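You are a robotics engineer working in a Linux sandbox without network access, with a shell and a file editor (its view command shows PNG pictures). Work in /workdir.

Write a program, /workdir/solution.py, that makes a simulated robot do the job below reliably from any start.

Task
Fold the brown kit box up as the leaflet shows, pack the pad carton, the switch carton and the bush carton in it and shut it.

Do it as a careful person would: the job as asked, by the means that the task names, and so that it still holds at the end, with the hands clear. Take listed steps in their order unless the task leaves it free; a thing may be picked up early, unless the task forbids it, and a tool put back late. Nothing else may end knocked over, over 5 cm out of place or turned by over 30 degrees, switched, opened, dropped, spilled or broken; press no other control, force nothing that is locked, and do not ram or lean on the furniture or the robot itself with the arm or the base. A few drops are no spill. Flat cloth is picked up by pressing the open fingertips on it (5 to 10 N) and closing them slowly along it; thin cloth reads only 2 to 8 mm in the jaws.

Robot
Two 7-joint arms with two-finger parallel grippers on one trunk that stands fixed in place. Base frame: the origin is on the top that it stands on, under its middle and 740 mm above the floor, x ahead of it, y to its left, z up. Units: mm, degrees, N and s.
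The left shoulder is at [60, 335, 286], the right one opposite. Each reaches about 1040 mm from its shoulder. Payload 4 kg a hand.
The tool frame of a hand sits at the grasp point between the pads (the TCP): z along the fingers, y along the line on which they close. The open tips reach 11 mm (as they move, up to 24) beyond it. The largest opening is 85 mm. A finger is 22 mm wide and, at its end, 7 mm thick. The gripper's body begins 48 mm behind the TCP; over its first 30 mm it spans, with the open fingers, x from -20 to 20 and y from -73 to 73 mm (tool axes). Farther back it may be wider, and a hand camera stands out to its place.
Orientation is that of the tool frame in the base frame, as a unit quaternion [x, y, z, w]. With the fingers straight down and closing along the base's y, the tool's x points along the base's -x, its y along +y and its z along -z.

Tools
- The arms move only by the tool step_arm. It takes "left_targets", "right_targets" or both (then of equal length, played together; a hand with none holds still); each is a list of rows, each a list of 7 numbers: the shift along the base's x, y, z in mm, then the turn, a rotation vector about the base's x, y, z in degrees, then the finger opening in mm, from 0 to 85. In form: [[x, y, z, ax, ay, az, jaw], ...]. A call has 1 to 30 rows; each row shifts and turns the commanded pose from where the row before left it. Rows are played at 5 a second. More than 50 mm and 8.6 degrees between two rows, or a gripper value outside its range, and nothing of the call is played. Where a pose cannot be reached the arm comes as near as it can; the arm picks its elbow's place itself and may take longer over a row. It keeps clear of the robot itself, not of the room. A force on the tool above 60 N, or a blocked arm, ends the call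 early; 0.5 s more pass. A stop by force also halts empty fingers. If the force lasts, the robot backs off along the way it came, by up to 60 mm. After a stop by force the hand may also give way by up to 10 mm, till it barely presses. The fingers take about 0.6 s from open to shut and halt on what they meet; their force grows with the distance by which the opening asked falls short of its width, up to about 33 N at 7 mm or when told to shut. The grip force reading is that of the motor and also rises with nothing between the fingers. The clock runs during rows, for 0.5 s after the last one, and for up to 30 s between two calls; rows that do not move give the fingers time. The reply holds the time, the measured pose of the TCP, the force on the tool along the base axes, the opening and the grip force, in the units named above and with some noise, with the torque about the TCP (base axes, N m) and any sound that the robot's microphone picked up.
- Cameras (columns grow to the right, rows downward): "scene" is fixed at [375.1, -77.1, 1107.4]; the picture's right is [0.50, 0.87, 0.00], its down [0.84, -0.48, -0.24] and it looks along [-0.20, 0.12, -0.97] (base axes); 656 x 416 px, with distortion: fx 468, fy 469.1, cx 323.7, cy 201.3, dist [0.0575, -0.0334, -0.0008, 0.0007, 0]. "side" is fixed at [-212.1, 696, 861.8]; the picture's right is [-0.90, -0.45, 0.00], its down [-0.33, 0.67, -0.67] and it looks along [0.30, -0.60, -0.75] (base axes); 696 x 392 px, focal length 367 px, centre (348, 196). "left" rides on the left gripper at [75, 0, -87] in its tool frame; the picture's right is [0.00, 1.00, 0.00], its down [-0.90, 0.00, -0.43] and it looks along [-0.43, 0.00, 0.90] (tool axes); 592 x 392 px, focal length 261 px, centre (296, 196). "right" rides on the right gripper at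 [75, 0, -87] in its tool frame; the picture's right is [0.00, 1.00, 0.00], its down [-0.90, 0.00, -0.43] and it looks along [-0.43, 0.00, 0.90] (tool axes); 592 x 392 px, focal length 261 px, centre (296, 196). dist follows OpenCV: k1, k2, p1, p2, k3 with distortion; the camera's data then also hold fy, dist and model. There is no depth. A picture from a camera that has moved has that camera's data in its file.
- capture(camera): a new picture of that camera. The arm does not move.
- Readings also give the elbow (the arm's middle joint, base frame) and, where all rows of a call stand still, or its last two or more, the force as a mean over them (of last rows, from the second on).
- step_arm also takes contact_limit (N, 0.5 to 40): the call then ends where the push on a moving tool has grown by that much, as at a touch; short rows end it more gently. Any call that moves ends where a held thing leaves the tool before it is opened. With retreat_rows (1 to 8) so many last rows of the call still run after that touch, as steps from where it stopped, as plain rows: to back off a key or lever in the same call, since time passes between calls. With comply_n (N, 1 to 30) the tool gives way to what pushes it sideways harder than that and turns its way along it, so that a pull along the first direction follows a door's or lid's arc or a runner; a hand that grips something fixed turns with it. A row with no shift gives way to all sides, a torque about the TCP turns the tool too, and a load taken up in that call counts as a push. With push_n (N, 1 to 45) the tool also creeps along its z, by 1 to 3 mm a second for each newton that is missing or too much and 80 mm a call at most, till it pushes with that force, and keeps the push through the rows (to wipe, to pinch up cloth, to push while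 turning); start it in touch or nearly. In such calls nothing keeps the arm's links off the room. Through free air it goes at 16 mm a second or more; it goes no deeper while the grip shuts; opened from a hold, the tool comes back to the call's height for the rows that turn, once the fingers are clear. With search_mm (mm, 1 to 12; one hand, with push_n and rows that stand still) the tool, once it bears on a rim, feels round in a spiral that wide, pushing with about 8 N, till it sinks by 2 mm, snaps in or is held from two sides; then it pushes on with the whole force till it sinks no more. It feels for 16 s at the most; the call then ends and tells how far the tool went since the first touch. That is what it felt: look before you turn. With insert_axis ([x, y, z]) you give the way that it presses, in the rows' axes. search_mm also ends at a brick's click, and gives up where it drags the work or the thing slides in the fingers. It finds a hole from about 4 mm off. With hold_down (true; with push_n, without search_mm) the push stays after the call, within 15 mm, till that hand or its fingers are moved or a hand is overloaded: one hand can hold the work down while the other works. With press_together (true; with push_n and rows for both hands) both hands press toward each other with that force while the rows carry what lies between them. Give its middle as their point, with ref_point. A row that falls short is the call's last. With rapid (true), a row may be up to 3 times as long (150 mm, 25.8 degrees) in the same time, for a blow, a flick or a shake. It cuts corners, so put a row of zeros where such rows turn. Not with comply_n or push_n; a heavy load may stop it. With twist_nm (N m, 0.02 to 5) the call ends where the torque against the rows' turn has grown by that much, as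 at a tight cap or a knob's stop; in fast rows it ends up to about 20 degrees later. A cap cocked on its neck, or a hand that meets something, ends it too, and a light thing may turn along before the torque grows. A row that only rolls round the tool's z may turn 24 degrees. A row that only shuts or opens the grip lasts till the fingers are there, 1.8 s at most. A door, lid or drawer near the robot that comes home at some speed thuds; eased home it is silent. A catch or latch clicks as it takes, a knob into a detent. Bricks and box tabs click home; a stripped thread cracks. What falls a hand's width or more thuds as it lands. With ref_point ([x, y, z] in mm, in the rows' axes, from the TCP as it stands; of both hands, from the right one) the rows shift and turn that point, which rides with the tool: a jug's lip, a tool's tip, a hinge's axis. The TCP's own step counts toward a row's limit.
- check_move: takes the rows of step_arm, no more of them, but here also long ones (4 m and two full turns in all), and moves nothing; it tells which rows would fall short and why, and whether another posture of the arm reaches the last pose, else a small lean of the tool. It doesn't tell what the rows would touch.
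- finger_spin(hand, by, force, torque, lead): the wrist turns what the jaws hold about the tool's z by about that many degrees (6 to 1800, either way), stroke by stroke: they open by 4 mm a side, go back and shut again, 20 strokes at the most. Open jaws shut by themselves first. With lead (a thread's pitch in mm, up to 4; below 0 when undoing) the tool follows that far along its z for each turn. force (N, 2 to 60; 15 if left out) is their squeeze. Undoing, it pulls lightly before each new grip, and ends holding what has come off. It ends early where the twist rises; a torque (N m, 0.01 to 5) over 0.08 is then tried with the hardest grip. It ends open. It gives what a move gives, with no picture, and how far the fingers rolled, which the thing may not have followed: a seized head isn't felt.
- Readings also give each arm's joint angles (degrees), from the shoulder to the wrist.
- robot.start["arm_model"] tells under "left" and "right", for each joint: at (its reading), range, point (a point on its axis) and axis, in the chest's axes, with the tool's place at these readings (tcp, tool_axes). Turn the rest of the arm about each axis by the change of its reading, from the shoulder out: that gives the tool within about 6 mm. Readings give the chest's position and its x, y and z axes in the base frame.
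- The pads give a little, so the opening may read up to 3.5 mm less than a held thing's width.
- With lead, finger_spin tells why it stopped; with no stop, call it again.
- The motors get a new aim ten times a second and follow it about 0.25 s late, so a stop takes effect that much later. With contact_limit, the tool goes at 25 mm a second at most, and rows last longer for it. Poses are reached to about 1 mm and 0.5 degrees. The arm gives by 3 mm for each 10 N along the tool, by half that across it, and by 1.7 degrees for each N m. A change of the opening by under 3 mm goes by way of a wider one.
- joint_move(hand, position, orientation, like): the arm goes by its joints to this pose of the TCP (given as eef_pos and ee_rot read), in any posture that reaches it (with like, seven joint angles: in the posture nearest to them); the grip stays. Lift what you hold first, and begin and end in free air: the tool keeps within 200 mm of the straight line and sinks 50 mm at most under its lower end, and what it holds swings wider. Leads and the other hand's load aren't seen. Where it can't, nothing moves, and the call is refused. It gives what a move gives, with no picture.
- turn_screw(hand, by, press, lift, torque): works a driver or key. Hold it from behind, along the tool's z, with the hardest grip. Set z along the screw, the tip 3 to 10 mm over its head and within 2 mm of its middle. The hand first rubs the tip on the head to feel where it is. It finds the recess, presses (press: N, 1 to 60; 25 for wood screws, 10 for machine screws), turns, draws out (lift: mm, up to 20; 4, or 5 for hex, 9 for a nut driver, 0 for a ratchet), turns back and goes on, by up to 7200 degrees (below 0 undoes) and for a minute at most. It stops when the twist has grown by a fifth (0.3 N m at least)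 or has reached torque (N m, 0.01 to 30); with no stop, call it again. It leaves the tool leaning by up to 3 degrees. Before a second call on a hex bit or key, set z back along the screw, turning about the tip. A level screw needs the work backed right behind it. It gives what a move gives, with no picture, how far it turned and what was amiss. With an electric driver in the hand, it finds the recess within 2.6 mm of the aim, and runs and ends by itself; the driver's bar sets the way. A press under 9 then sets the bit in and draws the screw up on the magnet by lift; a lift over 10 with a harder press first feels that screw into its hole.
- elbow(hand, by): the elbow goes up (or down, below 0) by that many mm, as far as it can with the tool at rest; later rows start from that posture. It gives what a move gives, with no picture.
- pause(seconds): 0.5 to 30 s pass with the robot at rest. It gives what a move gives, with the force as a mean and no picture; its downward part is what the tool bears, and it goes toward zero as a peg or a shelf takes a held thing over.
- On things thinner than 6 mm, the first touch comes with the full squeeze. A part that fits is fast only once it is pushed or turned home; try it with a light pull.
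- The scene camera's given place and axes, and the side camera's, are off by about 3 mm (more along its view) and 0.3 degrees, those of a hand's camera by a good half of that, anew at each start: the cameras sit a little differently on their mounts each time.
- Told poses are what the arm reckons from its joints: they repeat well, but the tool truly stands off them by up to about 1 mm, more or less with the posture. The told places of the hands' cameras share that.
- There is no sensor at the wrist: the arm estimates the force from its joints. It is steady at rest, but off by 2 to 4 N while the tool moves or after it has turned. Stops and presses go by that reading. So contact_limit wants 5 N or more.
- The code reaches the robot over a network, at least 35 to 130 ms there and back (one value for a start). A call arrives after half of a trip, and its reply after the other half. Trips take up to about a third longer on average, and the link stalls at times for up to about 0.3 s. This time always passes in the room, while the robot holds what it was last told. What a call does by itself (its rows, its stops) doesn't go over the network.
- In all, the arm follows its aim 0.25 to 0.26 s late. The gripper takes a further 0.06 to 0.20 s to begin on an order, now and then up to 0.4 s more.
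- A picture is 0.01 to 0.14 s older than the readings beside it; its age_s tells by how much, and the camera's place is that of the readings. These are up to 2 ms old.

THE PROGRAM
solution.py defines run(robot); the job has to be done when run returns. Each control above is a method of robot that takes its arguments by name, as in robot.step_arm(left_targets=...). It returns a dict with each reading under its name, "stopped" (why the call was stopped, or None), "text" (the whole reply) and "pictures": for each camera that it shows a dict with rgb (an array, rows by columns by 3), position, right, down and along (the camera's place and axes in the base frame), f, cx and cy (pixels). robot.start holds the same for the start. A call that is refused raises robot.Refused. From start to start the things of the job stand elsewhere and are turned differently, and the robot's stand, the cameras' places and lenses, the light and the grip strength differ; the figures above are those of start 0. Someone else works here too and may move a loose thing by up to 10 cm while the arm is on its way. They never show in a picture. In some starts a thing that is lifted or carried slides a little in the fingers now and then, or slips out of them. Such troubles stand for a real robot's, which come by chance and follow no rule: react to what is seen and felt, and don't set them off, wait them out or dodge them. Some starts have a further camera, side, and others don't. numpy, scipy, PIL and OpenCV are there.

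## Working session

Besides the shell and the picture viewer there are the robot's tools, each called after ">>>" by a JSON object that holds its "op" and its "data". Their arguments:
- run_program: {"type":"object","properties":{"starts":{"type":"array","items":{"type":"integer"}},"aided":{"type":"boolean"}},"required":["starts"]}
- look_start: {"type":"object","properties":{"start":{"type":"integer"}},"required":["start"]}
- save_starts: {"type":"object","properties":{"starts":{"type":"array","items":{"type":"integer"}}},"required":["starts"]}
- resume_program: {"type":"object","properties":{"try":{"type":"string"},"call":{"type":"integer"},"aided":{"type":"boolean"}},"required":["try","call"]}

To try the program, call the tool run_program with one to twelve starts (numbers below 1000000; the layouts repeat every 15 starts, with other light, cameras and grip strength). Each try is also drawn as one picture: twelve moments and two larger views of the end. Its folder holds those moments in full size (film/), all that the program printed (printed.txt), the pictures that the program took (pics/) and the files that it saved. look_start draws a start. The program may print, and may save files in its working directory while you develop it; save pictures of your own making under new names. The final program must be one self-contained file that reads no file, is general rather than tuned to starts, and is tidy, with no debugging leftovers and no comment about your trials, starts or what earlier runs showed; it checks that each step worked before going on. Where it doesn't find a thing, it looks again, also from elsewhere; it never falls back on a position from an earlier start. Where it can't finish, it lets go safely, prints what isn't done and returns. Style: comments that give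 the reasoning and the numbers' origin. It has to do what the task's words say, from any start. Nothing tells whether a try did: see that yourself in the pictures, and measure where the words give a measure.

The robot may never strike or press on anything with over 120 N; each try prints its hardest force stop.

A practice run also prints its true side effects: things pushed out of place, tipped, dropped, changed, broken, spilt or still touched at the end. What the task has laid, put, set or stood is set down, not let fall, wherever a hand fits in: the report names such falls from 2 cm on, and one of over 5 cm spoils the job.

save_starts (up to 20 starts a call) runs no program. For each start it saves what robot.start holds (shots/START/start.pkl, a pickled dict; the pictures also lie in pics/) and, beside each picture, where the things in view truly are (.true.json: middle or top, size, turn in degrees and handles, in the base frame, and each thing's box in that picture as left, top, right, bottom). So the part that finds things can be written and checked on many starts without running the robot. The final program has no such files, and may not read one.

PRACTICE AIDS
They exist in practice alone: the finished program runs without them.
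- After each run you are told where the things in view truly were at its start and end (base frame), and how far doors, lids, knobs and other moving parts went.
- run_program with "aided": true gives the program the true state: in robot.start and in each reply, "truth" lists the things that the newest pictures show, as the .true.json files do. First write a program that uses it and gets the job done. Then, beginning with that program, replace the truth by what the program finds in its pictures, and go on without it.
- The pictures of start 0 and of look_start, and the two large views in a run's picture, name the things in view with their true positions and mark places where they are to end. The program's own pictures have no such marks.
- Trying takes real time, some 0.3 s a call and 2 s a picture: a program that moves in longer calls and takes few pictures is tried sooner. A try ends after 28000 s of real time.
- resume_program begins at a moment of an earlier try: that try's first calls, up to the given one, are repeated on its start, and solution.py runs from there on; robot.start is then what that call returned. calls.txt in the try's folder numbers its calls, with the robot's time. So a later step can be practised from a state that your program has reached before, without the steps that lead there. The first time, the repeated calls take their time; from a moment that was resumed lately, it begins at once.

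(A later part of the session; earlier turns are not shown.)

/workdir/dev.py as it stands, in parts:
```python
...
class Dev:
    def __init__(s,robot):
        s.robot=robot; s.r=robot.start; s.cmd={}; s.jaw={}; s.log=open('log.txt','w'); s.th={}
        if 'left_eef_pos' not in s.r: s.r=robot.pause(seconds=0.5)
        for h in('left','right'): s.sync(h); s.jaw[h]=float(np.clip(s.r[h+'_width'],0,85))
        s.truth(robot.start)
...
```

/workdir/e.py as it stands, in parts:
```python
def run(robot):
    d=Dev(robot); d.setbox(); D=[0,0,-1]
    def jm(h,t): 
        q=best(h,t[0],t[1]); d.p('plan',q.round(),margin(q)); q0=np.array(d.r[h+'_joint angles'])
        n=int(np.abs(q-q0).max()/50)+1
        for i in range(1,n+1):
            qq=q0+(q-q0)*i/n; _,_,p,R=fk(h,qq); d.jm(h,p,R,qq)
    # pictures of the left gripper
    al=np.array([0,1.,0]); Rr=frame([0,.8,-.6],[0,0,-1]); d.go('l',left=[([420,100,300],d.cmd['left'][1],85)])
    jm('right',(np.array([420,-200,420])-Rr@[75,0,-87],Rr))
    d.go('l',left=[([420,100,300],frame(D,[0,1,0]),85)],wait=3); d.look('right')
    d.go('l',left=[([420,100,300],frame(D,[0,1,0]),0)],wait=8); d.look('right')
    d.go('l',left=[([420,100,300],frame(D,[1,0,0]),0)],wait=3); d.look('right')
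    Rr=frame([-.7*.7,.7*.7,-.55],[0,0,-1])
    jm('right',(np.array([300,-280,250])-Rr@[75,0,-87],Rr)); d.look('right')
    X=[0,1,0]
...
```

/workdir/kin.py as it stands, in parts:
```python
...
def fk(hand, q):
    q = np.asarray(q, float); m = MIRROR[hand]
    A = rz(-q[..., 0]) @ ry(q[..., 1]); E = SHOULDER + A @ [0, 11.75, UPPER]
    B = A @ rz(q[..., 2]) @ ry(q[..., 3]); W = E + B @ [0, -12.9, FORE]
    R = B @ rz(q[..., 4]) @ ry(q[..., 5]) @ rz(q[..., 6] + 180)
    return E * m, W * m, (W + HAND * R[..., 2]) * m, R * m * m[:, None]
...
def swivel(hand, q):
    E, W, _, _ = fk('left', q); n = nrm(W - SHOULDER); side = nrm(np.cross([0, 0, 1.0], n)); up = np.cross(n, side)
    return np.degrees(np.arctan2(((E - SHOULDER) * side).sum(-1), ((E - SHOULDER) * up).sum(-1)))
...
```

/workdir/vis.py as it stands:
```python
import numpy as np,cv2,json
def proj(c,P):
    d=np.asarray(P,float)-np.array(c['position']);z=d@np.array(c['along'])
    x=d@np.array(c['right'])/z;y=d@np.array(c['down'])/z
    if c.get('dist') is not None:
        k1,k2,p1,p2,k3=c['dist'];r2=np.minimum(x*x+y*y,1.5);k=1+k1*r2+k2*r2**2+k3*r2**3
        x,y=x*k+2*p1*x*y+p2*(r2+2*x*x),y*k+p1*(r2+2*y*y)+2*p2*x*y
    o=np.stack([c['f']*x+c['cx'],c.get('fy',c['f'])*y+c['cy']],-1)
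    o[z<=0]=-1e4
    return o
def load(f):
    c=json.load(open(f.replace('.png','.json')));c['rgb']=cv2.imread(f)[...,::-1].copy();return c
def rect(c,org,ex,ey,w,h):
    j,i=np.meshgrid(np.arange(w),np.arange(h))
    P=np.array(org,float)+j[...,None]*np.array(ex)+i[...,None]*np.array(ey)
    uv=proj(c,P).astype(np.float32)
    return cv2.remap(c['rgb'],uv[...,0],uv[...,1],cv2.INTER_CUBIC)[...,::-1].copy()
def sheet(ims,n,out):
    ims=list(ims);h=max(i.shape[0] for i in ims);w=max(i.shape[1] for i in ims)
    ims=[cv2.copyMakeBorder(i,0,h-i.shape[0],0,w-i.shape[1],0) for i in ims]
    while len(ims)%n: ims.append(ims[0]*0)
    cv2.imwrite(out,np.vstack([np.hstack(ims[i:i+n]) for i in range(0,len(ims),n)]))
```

View /workdir/tmp/a.jpg

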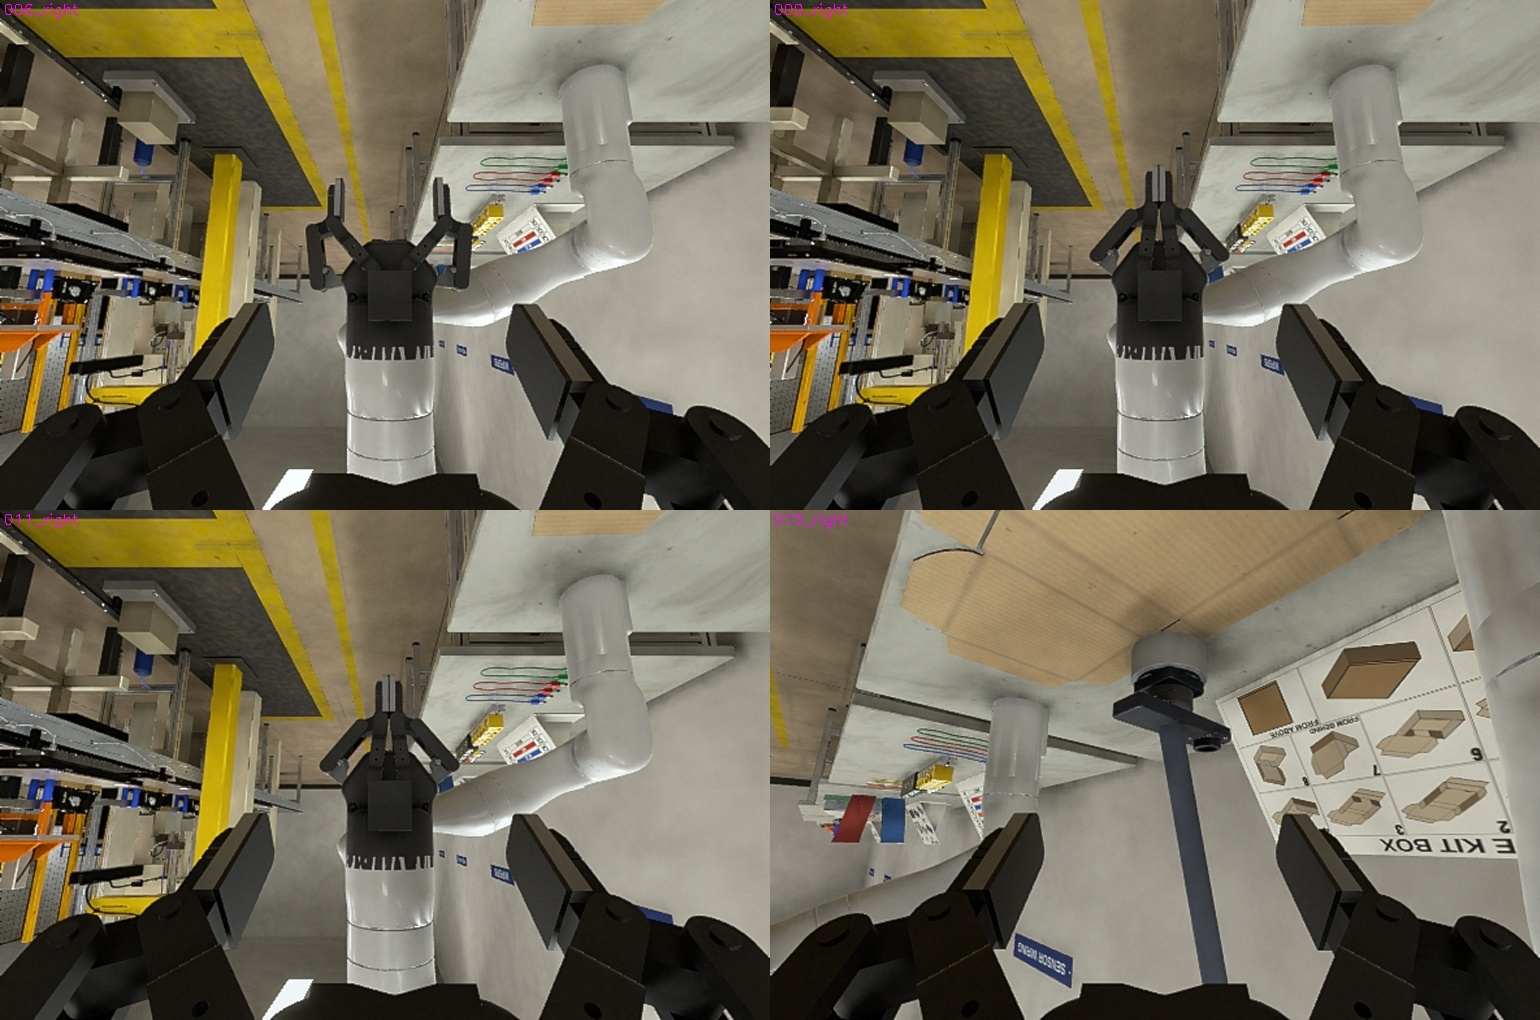

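```bash
cd /workdir; python3 - <<'E'
from vis import *
import pickle
from scipy.spatial.transform import Rotation as Rot
def grid(c,o,ex,ey,x0,x1,y0,y1,k,st):
    ex=np.array(ex,float);ey=np.array(ey,float)
    im=rect(c,np.array(o)+x0*ex+y0*ey,ex/k,ey/k,int((x1-x0)*k),int((y1-y0)*k)); im=(255*(im/255.)**.6).astype(np.uint8)
    for u in range(-1000,1000,st):
        for v in range(-1500,1000,st):
            p=(int((u-x0)*k),int((v-y0)*k)); cv2.drawMarker(im,p,(0,0,255),0,5)
            if u==0: cv2.putText(im,str(v),p,0,.35,(0,255,0))
    return im
ims=[]
for n in('006','009'): ims.append(grid(load(f'runs/009_start2/pics/{n}_right.png'),[418,100,299],[1,0,0],[0,0,-1],-80,80,-230,30,2.4,20))
s=pickle.load(open('shots/9/start.pkl','rb'))
ims.append(grid(s['pictures']['side'],s['right_eef_pos'],[-1,0,0],[0,0,-1],-80,120,-230,30,2.4,20))
s=pickle.load(open('shots/3/start.pkl','rb'))
ims.append(grid(s['pictures']['side'],s['left_eef_pos'],[-1,0,0],[0,0,-1],-80,120,-230,30,2.4,20))
a=np.hstack(ims);ims=[]
ims.append(grid(load(f'runs/009_start2/pics/015_right.png'),[0,0,0],[1,0,0],[0,0,-1],-150,110,-400,20,1.5,50))
for st,c in((12,'side'),(12,'scene'),(13,'side'),(7,'side')):
    s=pickle.load(open(f'shots/{st}/start.pkl','rb'))
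    ims.append(grid(s['pictures'][c],[0,0,0],[1,0,0] if st!=7 and c=='side' else [0,1,0],[0,0,-1],-400,260,-1240,20,.5,100))
sheet([a,np.hstack(ims)],1,'tmp/a.jpg')
E
```

```text
(no output)
```

View /workdir/tmp/a.jpg

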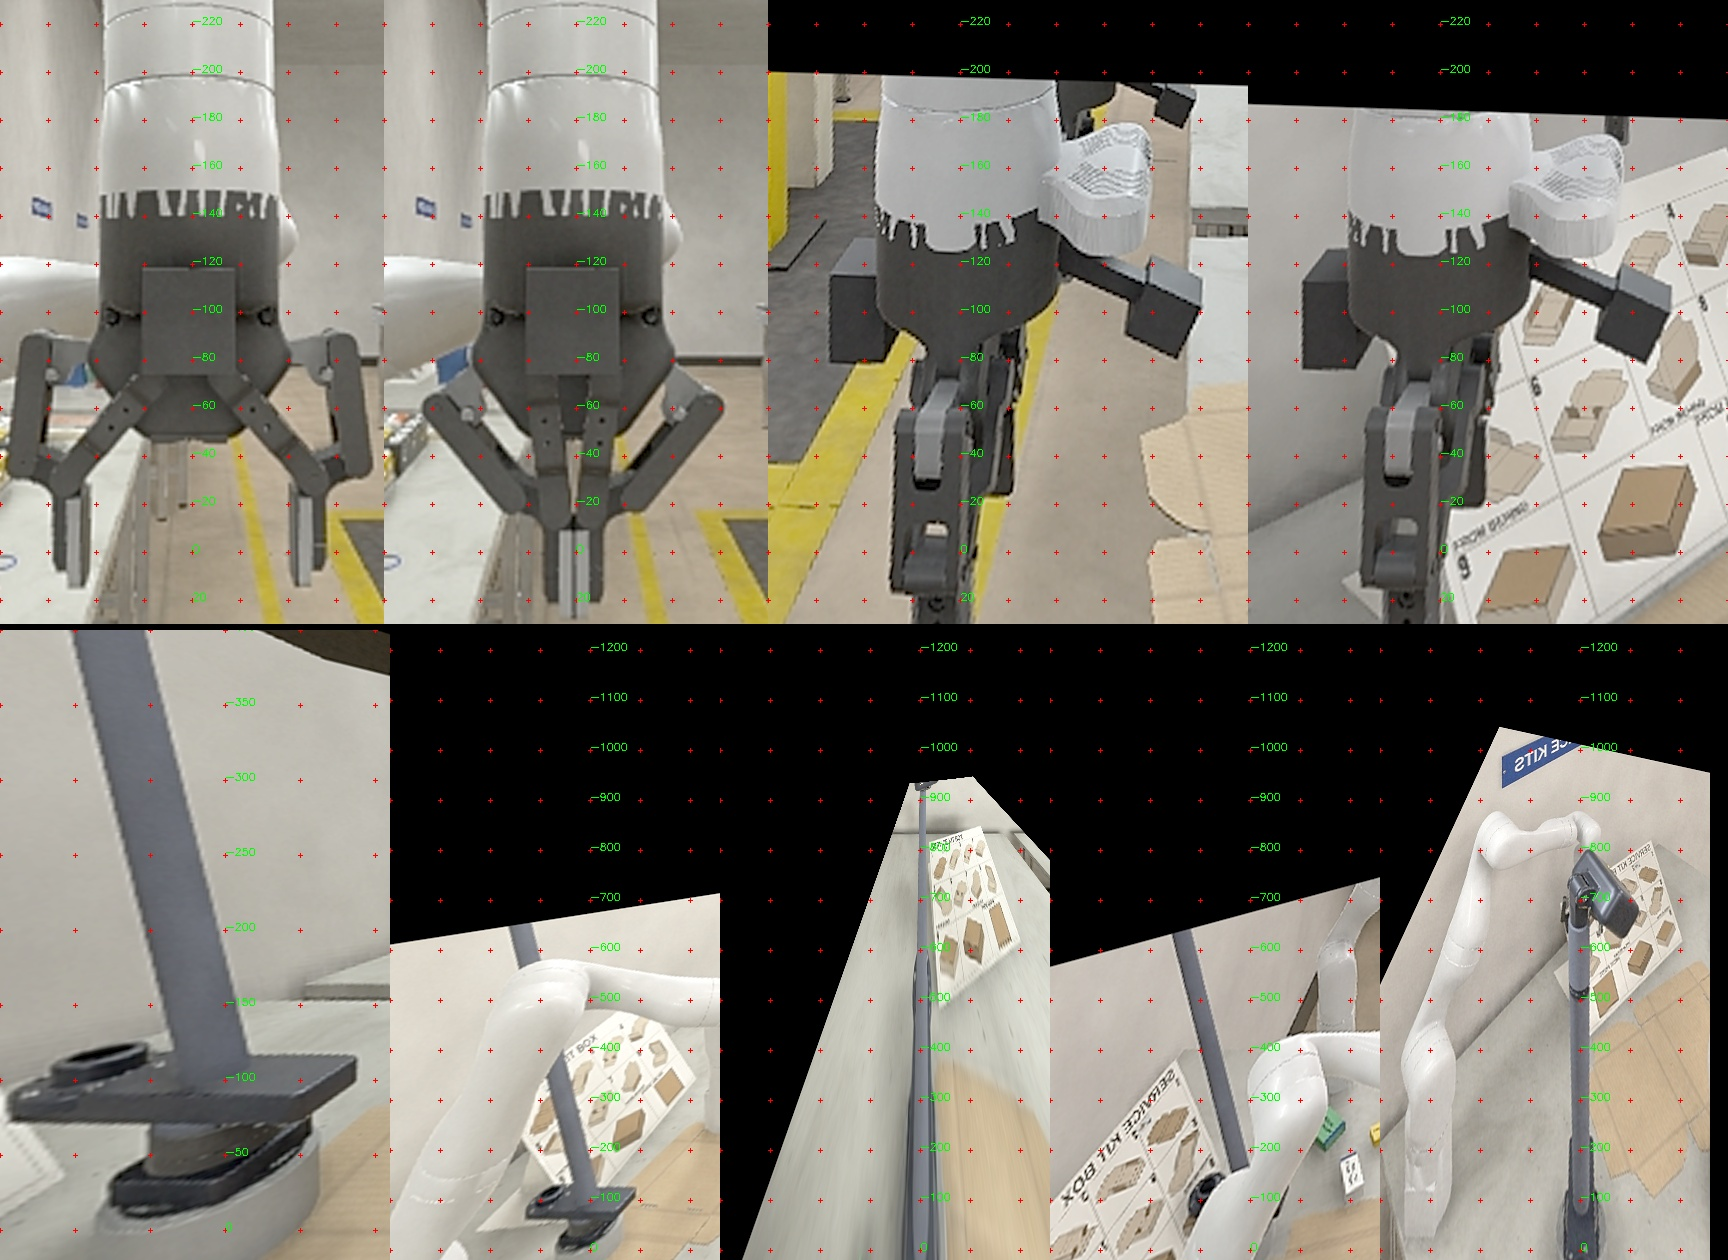

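>>> {"op": "save_starts", "data": {"starts": [15,16,17,19,34,1003,1009]}}

```text
shots/15: start.pkl, pics/000_scene.true.json, pics/000_right.true.json, pics/000_left.true.json, pics/000_side.true.json
shots/16: start.pkl, pics/000_scene.true.json, pics/000_right.true.json, pics/000_left.true.json, pics/000_side.true.json
shots/17: start.pkl, pics/000_scene.true.json, pics/000_right.true.json, pics/000_left.true.json, pics/000_side.true.json
shots/19: start.pkl, pics/000_scene.true.json, pics/000_right.true.json, pics/000_left.true.json, pics/000_side.true.json
shots/34: start.pkl, pics/000_scene.true.json, pics/000_right.true.json, pics/000_left.true.json, pics/000_side.true.json
shots/1003: start.pkl, pics/000_scene.true.json, pics/000_right.true.json, pics/000_left.true.json, pics/000_side.true.json
start 1009: the simulator could not run this start; take another
```

```bash
cd /workdir
cat > lay.py <<'E'
import json,glob,os,sys,pickle,numpy as np
def truth(i):
    th={}
    for f in glob.glob(f'/workdir/shots/{i}/pics/*.true.json'):
        for t in json.load(open(f))['things']: th[t['name']]=t
    return th
if __name__=='__main__':
  for i in map(int,sys.argv[1:]):
    if not os.path.exists(f'/workdir/shots/{i}'): continue
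    th=truth(i); s=pickle.load(open(f'/workdir/shots/{i}/start.pkl','rb'))
    b=th['brown kit box']; a=np.radians(b['yaw']); c=np.array(b['centre'][:2])
    M=np.array([[np.cos(a),np.sin(a)],[-np.sin(a),np.cos(a)]])
    f=lambda p:np.round(M@(np.array(p[:2])-c)).astype(int).tolist()
    print(i,i%15,'c',c,b['yaw'],b['size'][:2],'|',[f(th[k+' carton']['centre']) if k+' carton' in th else None for k in('pad','switch','bush')], (f(th['leaflet']['centre']),round(th['leaflet']['yaw']-np.degrees(a))%360) if 'leaflet' in th else '','side' in s['pictures'])
E
python3 lay.py 0 15 1 16 2 17 19 34 13 1003
```

```text
0 0 c [ 52. 162.] -4.0 [193.0, 173.0] | [[-3, -349], [154, -213], [111, -324]]  True
15 0 c [ 52. 162.] -4.0 [193.0, 173.0] | [[-3, -349], [154, -213], [111, -324]]  True
1 1 c [284. 333.] 122.0 [193.0, 173.0] | [[138, -234], [46, -357], [238, -193]] ([-289, -54], 90) True
16 1 c [284. 333.] 122.0 [193.0, 173.0] | [[138, -234], [46, -357], [238, -193]] ([-289, -54], 90) True
2 2 c [ 145. -140.] 2.0 [193.0, 173.0] | [[-125, -420], [25, -279], [19, -412]]  True
17 2 c [ 145. -140.] 2.0 [193.0, 173.0] | [[-125, -420], [25, -279], [19, -412]]  True
19 4 c [264. 379.] 112.0 [193.0, 173.0] | [[37, -242], [123, -332], [190, -253]] ([-318, -108], 100) True
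34 4 c [264. 379.] 112.0 [193.0, 173.0] | [[37, -242], [123, -332], [190, -253]] ([-318, -108], 100) True
13 13 c [206. 135.] -12.0 [193.0, 173.0] | [[-53, -357], [19, -239], [83, -321]]  True
1003 13 c [206. 135.] -12.0 [193.0, 173.0] | [[-53, -357], [19, -239], [83, -321]]  True
```

```bash
cd /workdir
cat > sim.py <<'E'
"""My own rough model of blank + two floating grippers, box frame, mm."""
import numpy as np, mujoco, cv2
from scipy.spatial.transform import Rotation as Rot, Slerp
from scipy.spatial import ConvexHull
def rectp(u,v0,v1,u1=None): u1=u if u1 is None else u1; return [(-u,v0),(u,v0),(u1,v1),(-u1,v1)]
PAN={'floor':(None,(0,0),None,[rectp(95,-78,85),rectp(35,-78,-83),rectp(95,-82.7,-85),[(71.5,-78),(95,-78),(95,-83),(71.5,-83)],[(-71.5,-78),(-95,-78),(-95,-83),(-71.5,-83)]],0),
 'front':('floor',(0,-86.5),(-1,0),[rectp(97.5,-86.5,-139.6)],193),
 'top':('front',(0,-139.6),(-1,0),[rectp(93.5,-139.6,-146.4)],187),
 'inner':('top',(0,-146.4),(-1,0),[rectp(93.5,-146.4,-197.3,91.5)],187),
 'back':('floor',(0,86.7),(1,0),[rectp(97,86.7,139.8)],193),
 'lid':('back',(0,139.8),(1,0),[rectp(92.2,139.8,302.7)],184),
 'flap':('lid',(0,302.7),(1,0),[rectp(86,302.7,346.7,76)],172)}
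for s,n in((1,'R'),(-1,'L')):
    f=lambda P:[(s*a,b) for a,b in P]
    PAN['side'+n]=('floor',(s*96.5,0),(0,-s),[f([(96.5,-84.5),(149.7,-84.5),(149.7,84.5),(96.5,84.5)])],169)
    for t,m in((-1,'f'),(1,'b')):
        PAN[m+'ear'+n]=('side'+n,(s*123,t*83.2),(t,0),[f([(100,t*83.2),(148.3,t*83.2),(148.3,t*125),(138,t*142.5),(100,t*142.5)])],48)
    PAN['wing'+n]=('lid',(s*92.2,220),(0,-s),[f([(92.2,146),(100,147),(110,154),(120,165),(136,194),(136,277),(92.2,295)])],149)
def V(*a): return ' '.join('%.6g'%(x/1000) for x in a)
def link(y0,z0,y1,z1,t,w):
    a=np.arctan2(-(y1-y0),z1-z0); return f'<geom class="g" type="box" pos="{V(0,(y0+y1)/2,(z0+z1)/2)}" euler="{a} 0 0" size="{V(w/2,t/2,np.hypot(y1-y0,z1-z0)/2+t/3)}"/>'
class Sim:
    def __init__(s,mu_t=.35,mu_c=.4,mu_p=.8,m=1.05,hands='ab',spring=.05,rigid=False):
        s.mc=m; assets=[]
        def body(n):
            par,piv,ax,polys,L=PAN[n]; o=np.array(piv)-(PAN[par][1] if par else (0,0))
            x=f'<body name="{n}" pos="{V(*o,0 if par else 1.5)}">'+(f'<joint name="{n}" axis="{ax[0]} {ax[1]} 0" damping="{L*2e-5}" armature="2e-5" stiffness="1"/>' if par else '<freejoint/>')
            for i,P in enumerate(polys):
                assets.append(f'<mesh name="{n}{i}" vertex="{V(*[c for p in P for z in(-1.5,1.5) for c in(p[0]-piv[0],p[1]-piv[1],z)])}"/>')
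                x+=f'<geom type="mesh" mesh="{n}{i}" density="180" friction="{mu_c}" rgba=".8 .6 .35 1"/>'
            return x+''.join(body(c) for c in PAN if PAN[c][0]==n)+'</body>'
        B=body('floor'); H=eq=ten=act=''
        for k,h in enumerate(hands):
            H+=f'<body name="{h}" gravcomp="1" childclass="h{k}">'+''.join(f'<joint name="{h}{i}" type="slide" axis="{a}" stiffness="{kk}" damping="{kk*.08}" armature="1"/>' for i,(a,kk) in enumerate((('1 0 0',2500),('0 1 0',2500),('0 0 1',2400))))
            H+=f'<joint name="{h}3" type="ball" pos="0 0 0" stiffness="25" damping="2" armature=".02"/><body pos="{V(0,0,-138.4)}" gravcomp="1">'
            H+=f'<geom type="cylinder" size=".038 .12" pos="0 0 -.072"/><geom type="box" size=".02 .038 .012" pos="0 0 .058"/><geom type="box" size=".015 .017 .012" pos="0 0 .078"/><geom type="box" size=".013 .016 .019" pos="-.042 0 .045"/><geom type="box" size=".015 .015 .016" pos=".08 0 .04"/><geom type="box" size=".023 .045 .015" pos=".057 0 -.012"/>'
            for f,e in(('r',0),('l',np.pi)):
                n=h+f; lim='solimplimit="0.95 0.99 0.001" solreflimit="0.005 1" axis="1 0 0"'
                H+=(f'<body euler="0 0 {e}"><body pos="0 0.0306011 0.054904"><joint name="{n}d" range="0 .8" armature=".005" damping=".1" {lim}/>{link(0,0,31.5,-4.1,11,14)}<body name="{n}c" pos="0 .0315 -.0041"><joint name="{n}c" range="{-.0001 if rigid else -1.57} 0" armature=".001" {lim}/>{link(5,0,6.1,47.6,12,27)}</body></body>'
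                f'<body pos="0 .0132 .0609"><joint range="-.297 .85" armature=".001" stiffness="{spring}" springref="2.62" damping=".00125" axis="1 0 0"/>{link(0,0,37,44,11,39)}<body name="{n}f" pos="0 .055 .0375"><joint range="-.873 .873" armature=".001" pos="0 -.018 .0065" {lim}/>{link(0,0,-18,6.5,11,27)}{link(-15,8,-15,42,6,16)}'
                f'<geom name="{n}pad" type="box" size=".011 .0035 .01875" pos="0 -.022 .03227" friction="{mu_p}" priority="2" rgba=".5 .5 .55 1"/><site name="{n}s" pos="0 -.0255 .03227"/></body></body></body>').replace('class="g" ','')
                eq+=f'<connect anchor="0 0 0" body1="{n}f" body2="{n}c" solimp=".95 .99 .001" solref=".004 1"/>'
            H+='</body></body>'
            eq+=f'<joint joint1="{h}rd" joint2="{h}ld" solimp=".95 .99 .001" solref=".004 1"/>'
            ten+=f'<fixed name="{h}"><joint joint="{h}rd" coef=".5"/><joint joint="{h}ld" coef=".5"/></fixed>'
            act+=f'<position name="{h}" tendon="{h}" kp="57" kv="4" forcerange="-3.7 3.7"/>'
        xml=f'''<mujoco><compiler angle="radian"/><option timestep="0.001" integrator="implicitfast" cone="elliptic" impratio="10"><flag multiccd="enable"/></option>
<default><geom solref=".003 1" solimp=".98 .999 .0005" contype="1" conaffinity="7"/><default class="h0"><geom contype="2" conaffinity="5" mass=".015" friction=".5" rgba=".25 .25 .3 1"/></default><default class="h1"><geom contype="4" conaffinity="3" mass=".015" friction=".5" rgba=".25 .35 .25 1"/></default></default>
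<asset>{''.join(assets)}</asset><worldbody><geom name="table" type="plane" size="1 1 .1" friction="{mu_t}" priority="1"/>{B}{H}</worldbody><equality>{eq}</equality><tendon>{ten}</tendon><actuator>{act}</actuator></mujoco>'''
        s.m=mujoco.MjModel.from_xml_string(xml); s.d=mujoco.MjData(s.m); s.hands=hands
        s.names=[n for n in PAN if n!='floor']; s.jid=np.array([s.m.joint(n).id for n in s.names]); s.qa=s.m.jnt_qposadr[s.jid]
        s.L=np.array([PAN[n][4] for n in s.names])/1000; s.mx=np.zeros(len(s.L)); s.rest=s.mx.copy(); s.cmd={}; s.latched=False; s.frames=[]; s.fmax=0
        for k,h in enumerate(hands): s.put(h,(np.array([400.*(2*k-1),0,400]),np.diag([-1.,1,-1]),85))
    def setcmd(s,h,P):
        p,R,j=P; a=s.m.joint(h+'0').qposadr[0]; s.m.qpos_spring[a:a+3]=np.array(p)/1000; s.m.qpos_spring[a+3:a+7]=Rot.from_matrix(R).as_quat()[[3,0,1,2]]
        s.d.actuator(h).ctrl=np.arcsin(37/57.5)-np.arcsin((37-(85.4-j)/2)/57.5)+(.07 if j<.5 else 0); return a
    def put(s,h,P):
        a=s.setcmd(h,P); s.d.qpos[a:a+7]=s.m.qpos_spring[a:a+7]; s.cmd[h]=P; mujoco.mj_forward(s.m,s.d)
    def preset(s,**kw):
        for n,v in kw.items():
            mx,now=v if isinstance(v,tuple) else (v,None)
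            for i,k in enumerate(s.names):
                if k==n or k[:-1]==n: s.mx[i]=mx; s.rest[i]=mx-4.4-.375*mx; s.d.qpos[s.qa[i]]=np.radians(s.rest[i] if now is None else now)
        mujoco.mj_forward(s.m,s.d)
    def tick(s):
        th=np.degrees(s.d.qpos[s.qa]); s.mx=np.maximum(s.mx,np.abs(th)); sp=5+.435*s.mx
        e=np.clip(th-s.rest,-sp,sp); e-=np.sign(e)*np.maximum(np.abs(e)-.86*sp,0)*.01/1.; s.rest=th-e
        k=s.mc*s.L/np.radians(sp); r=s.rest.copy(); a=dict(zip(s.names,th))
        if not s.latched and a['front']>80:
            b=s.d.body('inner'); f=s.d.body('floor'); p=f.xmat.reshape(3,3).T@(b.xpos+b.xmat.reshape(3,3)@[0,-.052,0]-f.xpos)*1000
            s.latched=p[1]<-77.5 and p[2]<5
        if s.latched:
            for n in('front','top','inner'): i=s.names.index(n); r[i]=90; k[i]=3
        s.m.jnt_stiffness[s.jid]=k; s.m.qpos_spring[s.qa]=np.radians(r); mujoco.mj_step(s.m,s.d,10)
        s.fmax=max(s.fmax,*[np.linalg.norm(s.force(h)) for h in s.hands])
    def force(s,h): a=s.m.joint(h+'0').dofadr[0]; return s.d.qfrc_constraint[a:a+3].copy()
    def go(s,v=50,w=30,wait=.2,**paths):
        for k in range(len(next(iter(paths.values())))):
            seg={h:(s.cmd[h],P[k],Rot.from_matrix(P[k][1]@s.cmd[h][1].T).as_rotvec()) for h,P in paths.items()}
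            T=max(max(np.linalg.norm(b[0]-a[0])/v,np.degrees(np.linalg.norm(r))/w,abs(b[2]-a[2])/80) for a,b,r in seg.values()); n=int(T*100)+1
            for i in range(1,n+1):
                t=i/n
                for h,(a,b,r) in seg.items(): s.setcmd(h,(a[0]+(b[0]-a[0])*t,Rot.from_rotvec(r*t).as_matrix()@a[1],a[2]+(b[2]-a[2])*t))
                s.tick()
            for h,P in paths.items(): s.cmd[h]=P[k]
        s.wait(wait)
    def wait(s,t):
        for i in range(int(t*100)): s.tick()
    def ang(s): return dict(zip(s.names,np.degrees(s.d.qpos[s.qa])))
    def pose(s): b=s.d.body('floor'); return b.xpos*1000,b.xmat.reshape(3,3).copy()
    def recentre(s): s.d.qpos[:2]=0; s.d.qpos[3:7]=[1,0,0,0]; mujoco.mj_forward(s.m,s.d)
    def contacts(s):
        out={}; f=np.zeros(6)
        for i,c in enumerate(s.d.contact):
            mujoco.mj_contactForce(s.m,s.d,i,f); k='-'.join(s.m.geom(g).name or s.m.body(s.m.geom_bodyid[g]).name or 'link' for g in c.geom); out[k]=out.get(k,0)+f[0]
        return ' '.join(f'{k}:{v:.0f}' for k,v in out.items() if v>.8)
    def say(s,tag='',view=None):
        p,R=s.pose(); e=Rot.from_matrix(R).as_euler('xyz',degrees=True)
        print(tag,' '.join(f'{k}={v:.0f}' for k,v in s.ang().items() if abs(v)>2.5 and abs(v-getattr(s,'last',{}).get(k,0))>1),'| box',np.r_[p,e].round().astype(int).tolist(),'|',*[f"{h} w{np.linalg.norm(s.d.site(h+'rs').xpos-s.d.site(h+'ls').xpos)*1000:.0f} curl{-np.degrees(min(s.d.joint(h+'rc').qpos[0],s.d.joint(h+'lc').qpos[0])):.0f}" for h in s.hands if s.cmd[h][0][2]<300],f'Fmax{s.fmax:.0f}',s.contacts(),'LATCH'*int(s.latched)); s.fmax=0; s.last=s.ang()
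        if view: s.frames.append(s.draw(*view,tag=tag))
    def draw(s,az,el,c=(0,0,30),k=1.3,tag='',size=(400,300)):
        az,el=np.radians([az,el]); t=np.array([np.cos(az)*np.cos(el),np.sin(az)*np.cos(el),np.sin(el)]); r=np.array([-np.sin(az),np.cos(az),0]); M=np.array([r,-np.cross(t,r),t])
        W,Hh=size; im=np.full((Hh,W,3),235,np.uint8); zb=np.full((Hh,W),-1e9); idb=np.zeros((Hh,W),int); X,Y=np.meshgrid(np.arange(W),np.arange(Hh))
        for g in range(1,s.m.ngeom):
            sz=s.m.geom_size[g]; ty=s.m.geom_type[g]
            if ty==7: i=s.m.geom_dataid[g]; v=s.m.mesh_vert[s.m.mesh_vertadr[i]:][:s.m.mesh_vertnum[i]]
            elif ty==6: v=np.array([[a,b,cc] for a in(-1,1) for b in(-1,1) for cc in(-1,1)])*sz
            else: v=np.array([[sz[0]*np.cos(a),sz[0]*np.sin(a),z*sz[1]] for a in np.arange(8)*np.pi/4 for z in(-1,1)])
            v=((v@s.d.geom_xmat[g].reshape(3,3).T+s.d.geom_xpos[g])*1000-c)@M.T*k+[W/2,Hh/2,0]; hl=ConvexHull(v)
            for f,e in zip(hl.simplices,hl.equations):
                if e[2]<.02: continue
                mk=np.zeros((Hh,W),np.uint8); cv2.fillConvexPoly(mk,np.round(v[f,:2]*16).astype(np.int32),1,8,4); ii=np.nonzero(mk)
                z=np.clip(-(e[0]*X[ii]+e[1]*Y[ii]+e[3])/e[2],v[f,2].min(),v[f,2].max()); ok=z>zb[ii]; ii=(ii[0][ok],ii[1][ok]); zb[ii]=z[ok]; idb[ii]=s.m.geom_bodyid[g] if ty==7 else 100+g
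                im[ii]=s.m.geom_rgba[g][2::-1]*255*(.75+.4*(e[:3]@[.4,-.6,.6]))
        im[1:][idb[1:]!=idb[:-1]]=0; im[:,1:][idb[:,1:]!=idb[:,:-1]]=0; cv2.putText(im,tag,(3,14),0,.45,(200,0,0)); return im
    def sheet(s,n=4):
        from vis import sheet; sheet(s.frames,n,'/workdir/tmp/s.png')
def unit(v): v=np.array(v,float); return v/np.linalg.norm(v)
def frame(z,x): z=unit(z); x=np.array(x,float); x=unit(x-z*(x@z)); return np.c_[x,np.cross(z,x),z]
def reach(jaw): return 11+np.sqrt(57.5**2-(37-(85-jaw)/2)**2)-44
def tip(p,R,jaw,y=0,x=0): return (np.array(p,float)-R@[x,y,reach(jaw)],R,jaw)
E
cat > t0.py <<'E'
from sim import *
import time
for kw in({},{'rigid':True}):
  t=time.time()
  s=Sim(hands='a',**kw); R=frame([0,0,-1],[0,1,0]); s.put('a',tip([20,0,30],R,85))
  for u,z in((20,10),(20,-2),(20,-7),(30,-7),(40,-7),(60,-7)):
    s.go(a=[tip([u,0,z],R,60)],wait=1); s.say(str((s.d.body('a').xpos*1000).round(1))+str(s.force('a').round(1)))
  print(time.time()-t,s.d.time)
E
python3 t0.py
```

```text
[20.  -0.  28.3][0. 0. 0.]  | box [0, 0, 1, 0, 0, 0] | a w59 curl-0 Fmax0  
[20.   0.  21.4][-0.   0.  12.2]  | box [0, 0, 1, 0, 0, 0] | a w60 curl2 Fmax17 table-floor:7 table-back:2 table-sideR:1 table-sideL:1 arpad-floor:6 alpad-floor:6 
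[20.  0. 14.][-0.   0.   6.4]  | box [0, 0, 1, 0, 0, 0] | a w64 curl13 Fmax24 table-floor:4 table-back:1 arpad-floor:3 alpad-floor:3 
[29.2  0.  13.5][-2.1  0.   5.3]  | box [8, 0, 1, 0, 0, 0] | a w64 curl13 Fmax19 table-floor:3 arpad-floor:2 alpad-floor:3 
[39.2  0.  13.5][-2.   0.   5.2]  | box [18, 0, 1, 0, 0, 1] | a w64 curl13 Fmax18 table-floor:3 arpad-floor:2 alpad-floor:3 
[59.2  0.  13.4][-2.   0.   5.2]  | box [36, 0, 1, 0, 0, 1] | a w64 curl13 Fmax25 table-floor:3 arpad-floor:2 alpad-floor:3 
5.797584533691406 7.510000000000843
[20.  -0.  28.3][0. 0. 0.]  | box [0, 0, 1, 0, 0, 0] | a w59 curl-0 Fmax0  
[20.   0.  22.1][ 0.  0. 14.]  | box [0, 0, 1, 0, 0, 0] | a w59 curl0 Fmax17 table-floor:8 table-back:3 table-sideR:1 table-sideL:1 arpad-floor:7 alpad-floor:7 
[20.   0.  22.1][ 0.   0.  25.8]  | box [0, 0, 1, 0, 0, 0] | a w59 curl0 Fmax26 table-floor:15 table-front:1 table-back:5 table-sideR:2 table-bearR:1 table-sideL:2 arpad-floor:13 alpad-floor:13 
[26.4  0.  22. ][-9.   0.  25.7]  | box [6, 0, 1, 0, 0, 0] | a w60 curl0 Fmax50 table-floor:15 table-front:1 table-back:5 table-sideR:2 table-bearR:1 table-sideL:2 arpad-floor:15 alpad-floor:11 
[36.4  0.  22. ][-9.   0.  25.7]  | box [16, 0, 1, 0, 0, 0] | a w60 curl0 Fmax40 table-floor:15 table-front:1 table-back:5 table-sideR:2 table-bearR:1 table-sideL:2 arpad-floor:15 alpad-floor:11 
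[56.4  0.  22. ][-9.   0.  25.7]  | box [35, 0, 1, 0, 0, 0] | a w60 curl0 Fmax64 table-floor:15 table-front:1 table-back:5 table-sideR:2 table-bearR:1 table-sideL:2 arpad-floor:15 alpad-floor:11 
4.695082187652588 7.510000000000843
```

```bash
cd /workdir; cat > t1.py <<'E'
from kin import *
from scipy.spatial.transform import Rotation as Rot
np.set_printoptions(precision=0,suppress=True)
def jac(q):
    _,_,p,R=fk('left',q); _,_,P,RR=fk('left',q+np.eye(7)*.01)
    return p,R,np.c_[(P-p),Rot.from_matrix(RR@R.T).as_rotvec()*300].T/.01
def track(q,q1,w):
    _,_,p0,R0=fk('left',q);_,_,p1,R1=fk('left',q1);rv=Rot.from_matrix(R1@R0.T).as_rotvec();q=np.array(q,float)
    for t in np.linspace(0,1,60):
        p,R,J=jac(q);e=np.r_[p0+(p1-p0)*t-p,(Rot.from_rotvec(rv*t)*Rot.from_matrix(R0@R.T)).as_rotvec()*300]
        q+=w*(np.linalg.pinv(J*w)@e)
    return q
D=[([-11,17.5,-45.4,89.7,12.7,77.9,144.3],[10,32,-75,109,34,66,163]),([10,32,-75,109,34,66,163],[36,44,-64,86,40,76,158]),([36,44,-64,86,40,76,158],[21,53,-54,128,98,22,109]),
([0.8, 23.3, -42.3, 81.9, 15.6, 80.7, 136.8],[-78, 27, -83, 88, 26, 89, 175]),([-48.1, 37.8, -89.3, 92.3, 37.9, 87.7, 137.2],[50, 54, -73, 88, 52, 78, 138]),([50, 54, -73, 88, 52, 78, 138],[52, 64, -64, 96, 64, 64, 130]),
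([80,17,2,127,51,5,-132],[106,46,38,134,36,-32,-126]),([52, 12, -20, 132, -18, 12, 35],[51, 39, -24, 139, -15, -22, 37]),([57, 65, -63, 98, 67, 63, 34],[40, 73, -72, 96, 58, 59, 54]),([42.5,25.2,-7.4,86.7,3.3,68.3,129.5],[28, 17, -6, 88, 2, 75, 146]),([-5, 67, -119, 87, 65, 118, 175],[42, 65, -65, 98, 66, 65, 49])]
for a,b in D: print(b,track(a,b,np.ones(7))-b,swivel('left',a).round(),swivel('left',b).round())
E
python3 t1.py
```

```text
[10, 32, -75, 109, 34, 66, 163] [ 4. -6. 11.  0. -8. -4.  9.] 18.0 39.0
[36, 44, -64, 86, 40, 76, 158] [ 0. -0.  0.  0. -0. -0.  0.] 39.0 46.0
[21, 53, -54, 128, 98, 22, 109] [ 36. -18.  53.   1. -31. -41.  24.] 46.0 43.0
[-78, 27, -83, 88, 26, 89, 175] [ 29. -17.  53.   1. -21.  -6.  23.] 22.0 40.0
[50, 54, -73, 88, 52, 78, 138] [ 0. -0.  1.  0. -1. -0.  0.] 53.0 57.0
[52, 64, -64, 96, 64, 64, 130] [ 0. -0.  0.  0. -0. -0.  0.] 57.0 56.0
[106, 46, 38, 134, 36, -32, -126] [-1. -0. -1. -0. -1.  0.  1.] 2.0 -24.0
[51, 39, -24, 139, -15, -22, 37] [-0.  0. -0. -0. -0. -0.  0.] 7.0 17.0
[40, 73, -72, 96, 58, 59, 54] [-0.  1. -1. -0.  1.  1. -1.] 56.0 68.0
[28, 17, -6, 88, 2, 75, 146] [ 1. -0.  1.  0. -0. -0.  0.] 6.0 5.0
[42, 65, -65, 98, 66, 65, 49] [ -3.   9. -12.  -0.   9.  11.  -5.] 102.0 58.0
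```

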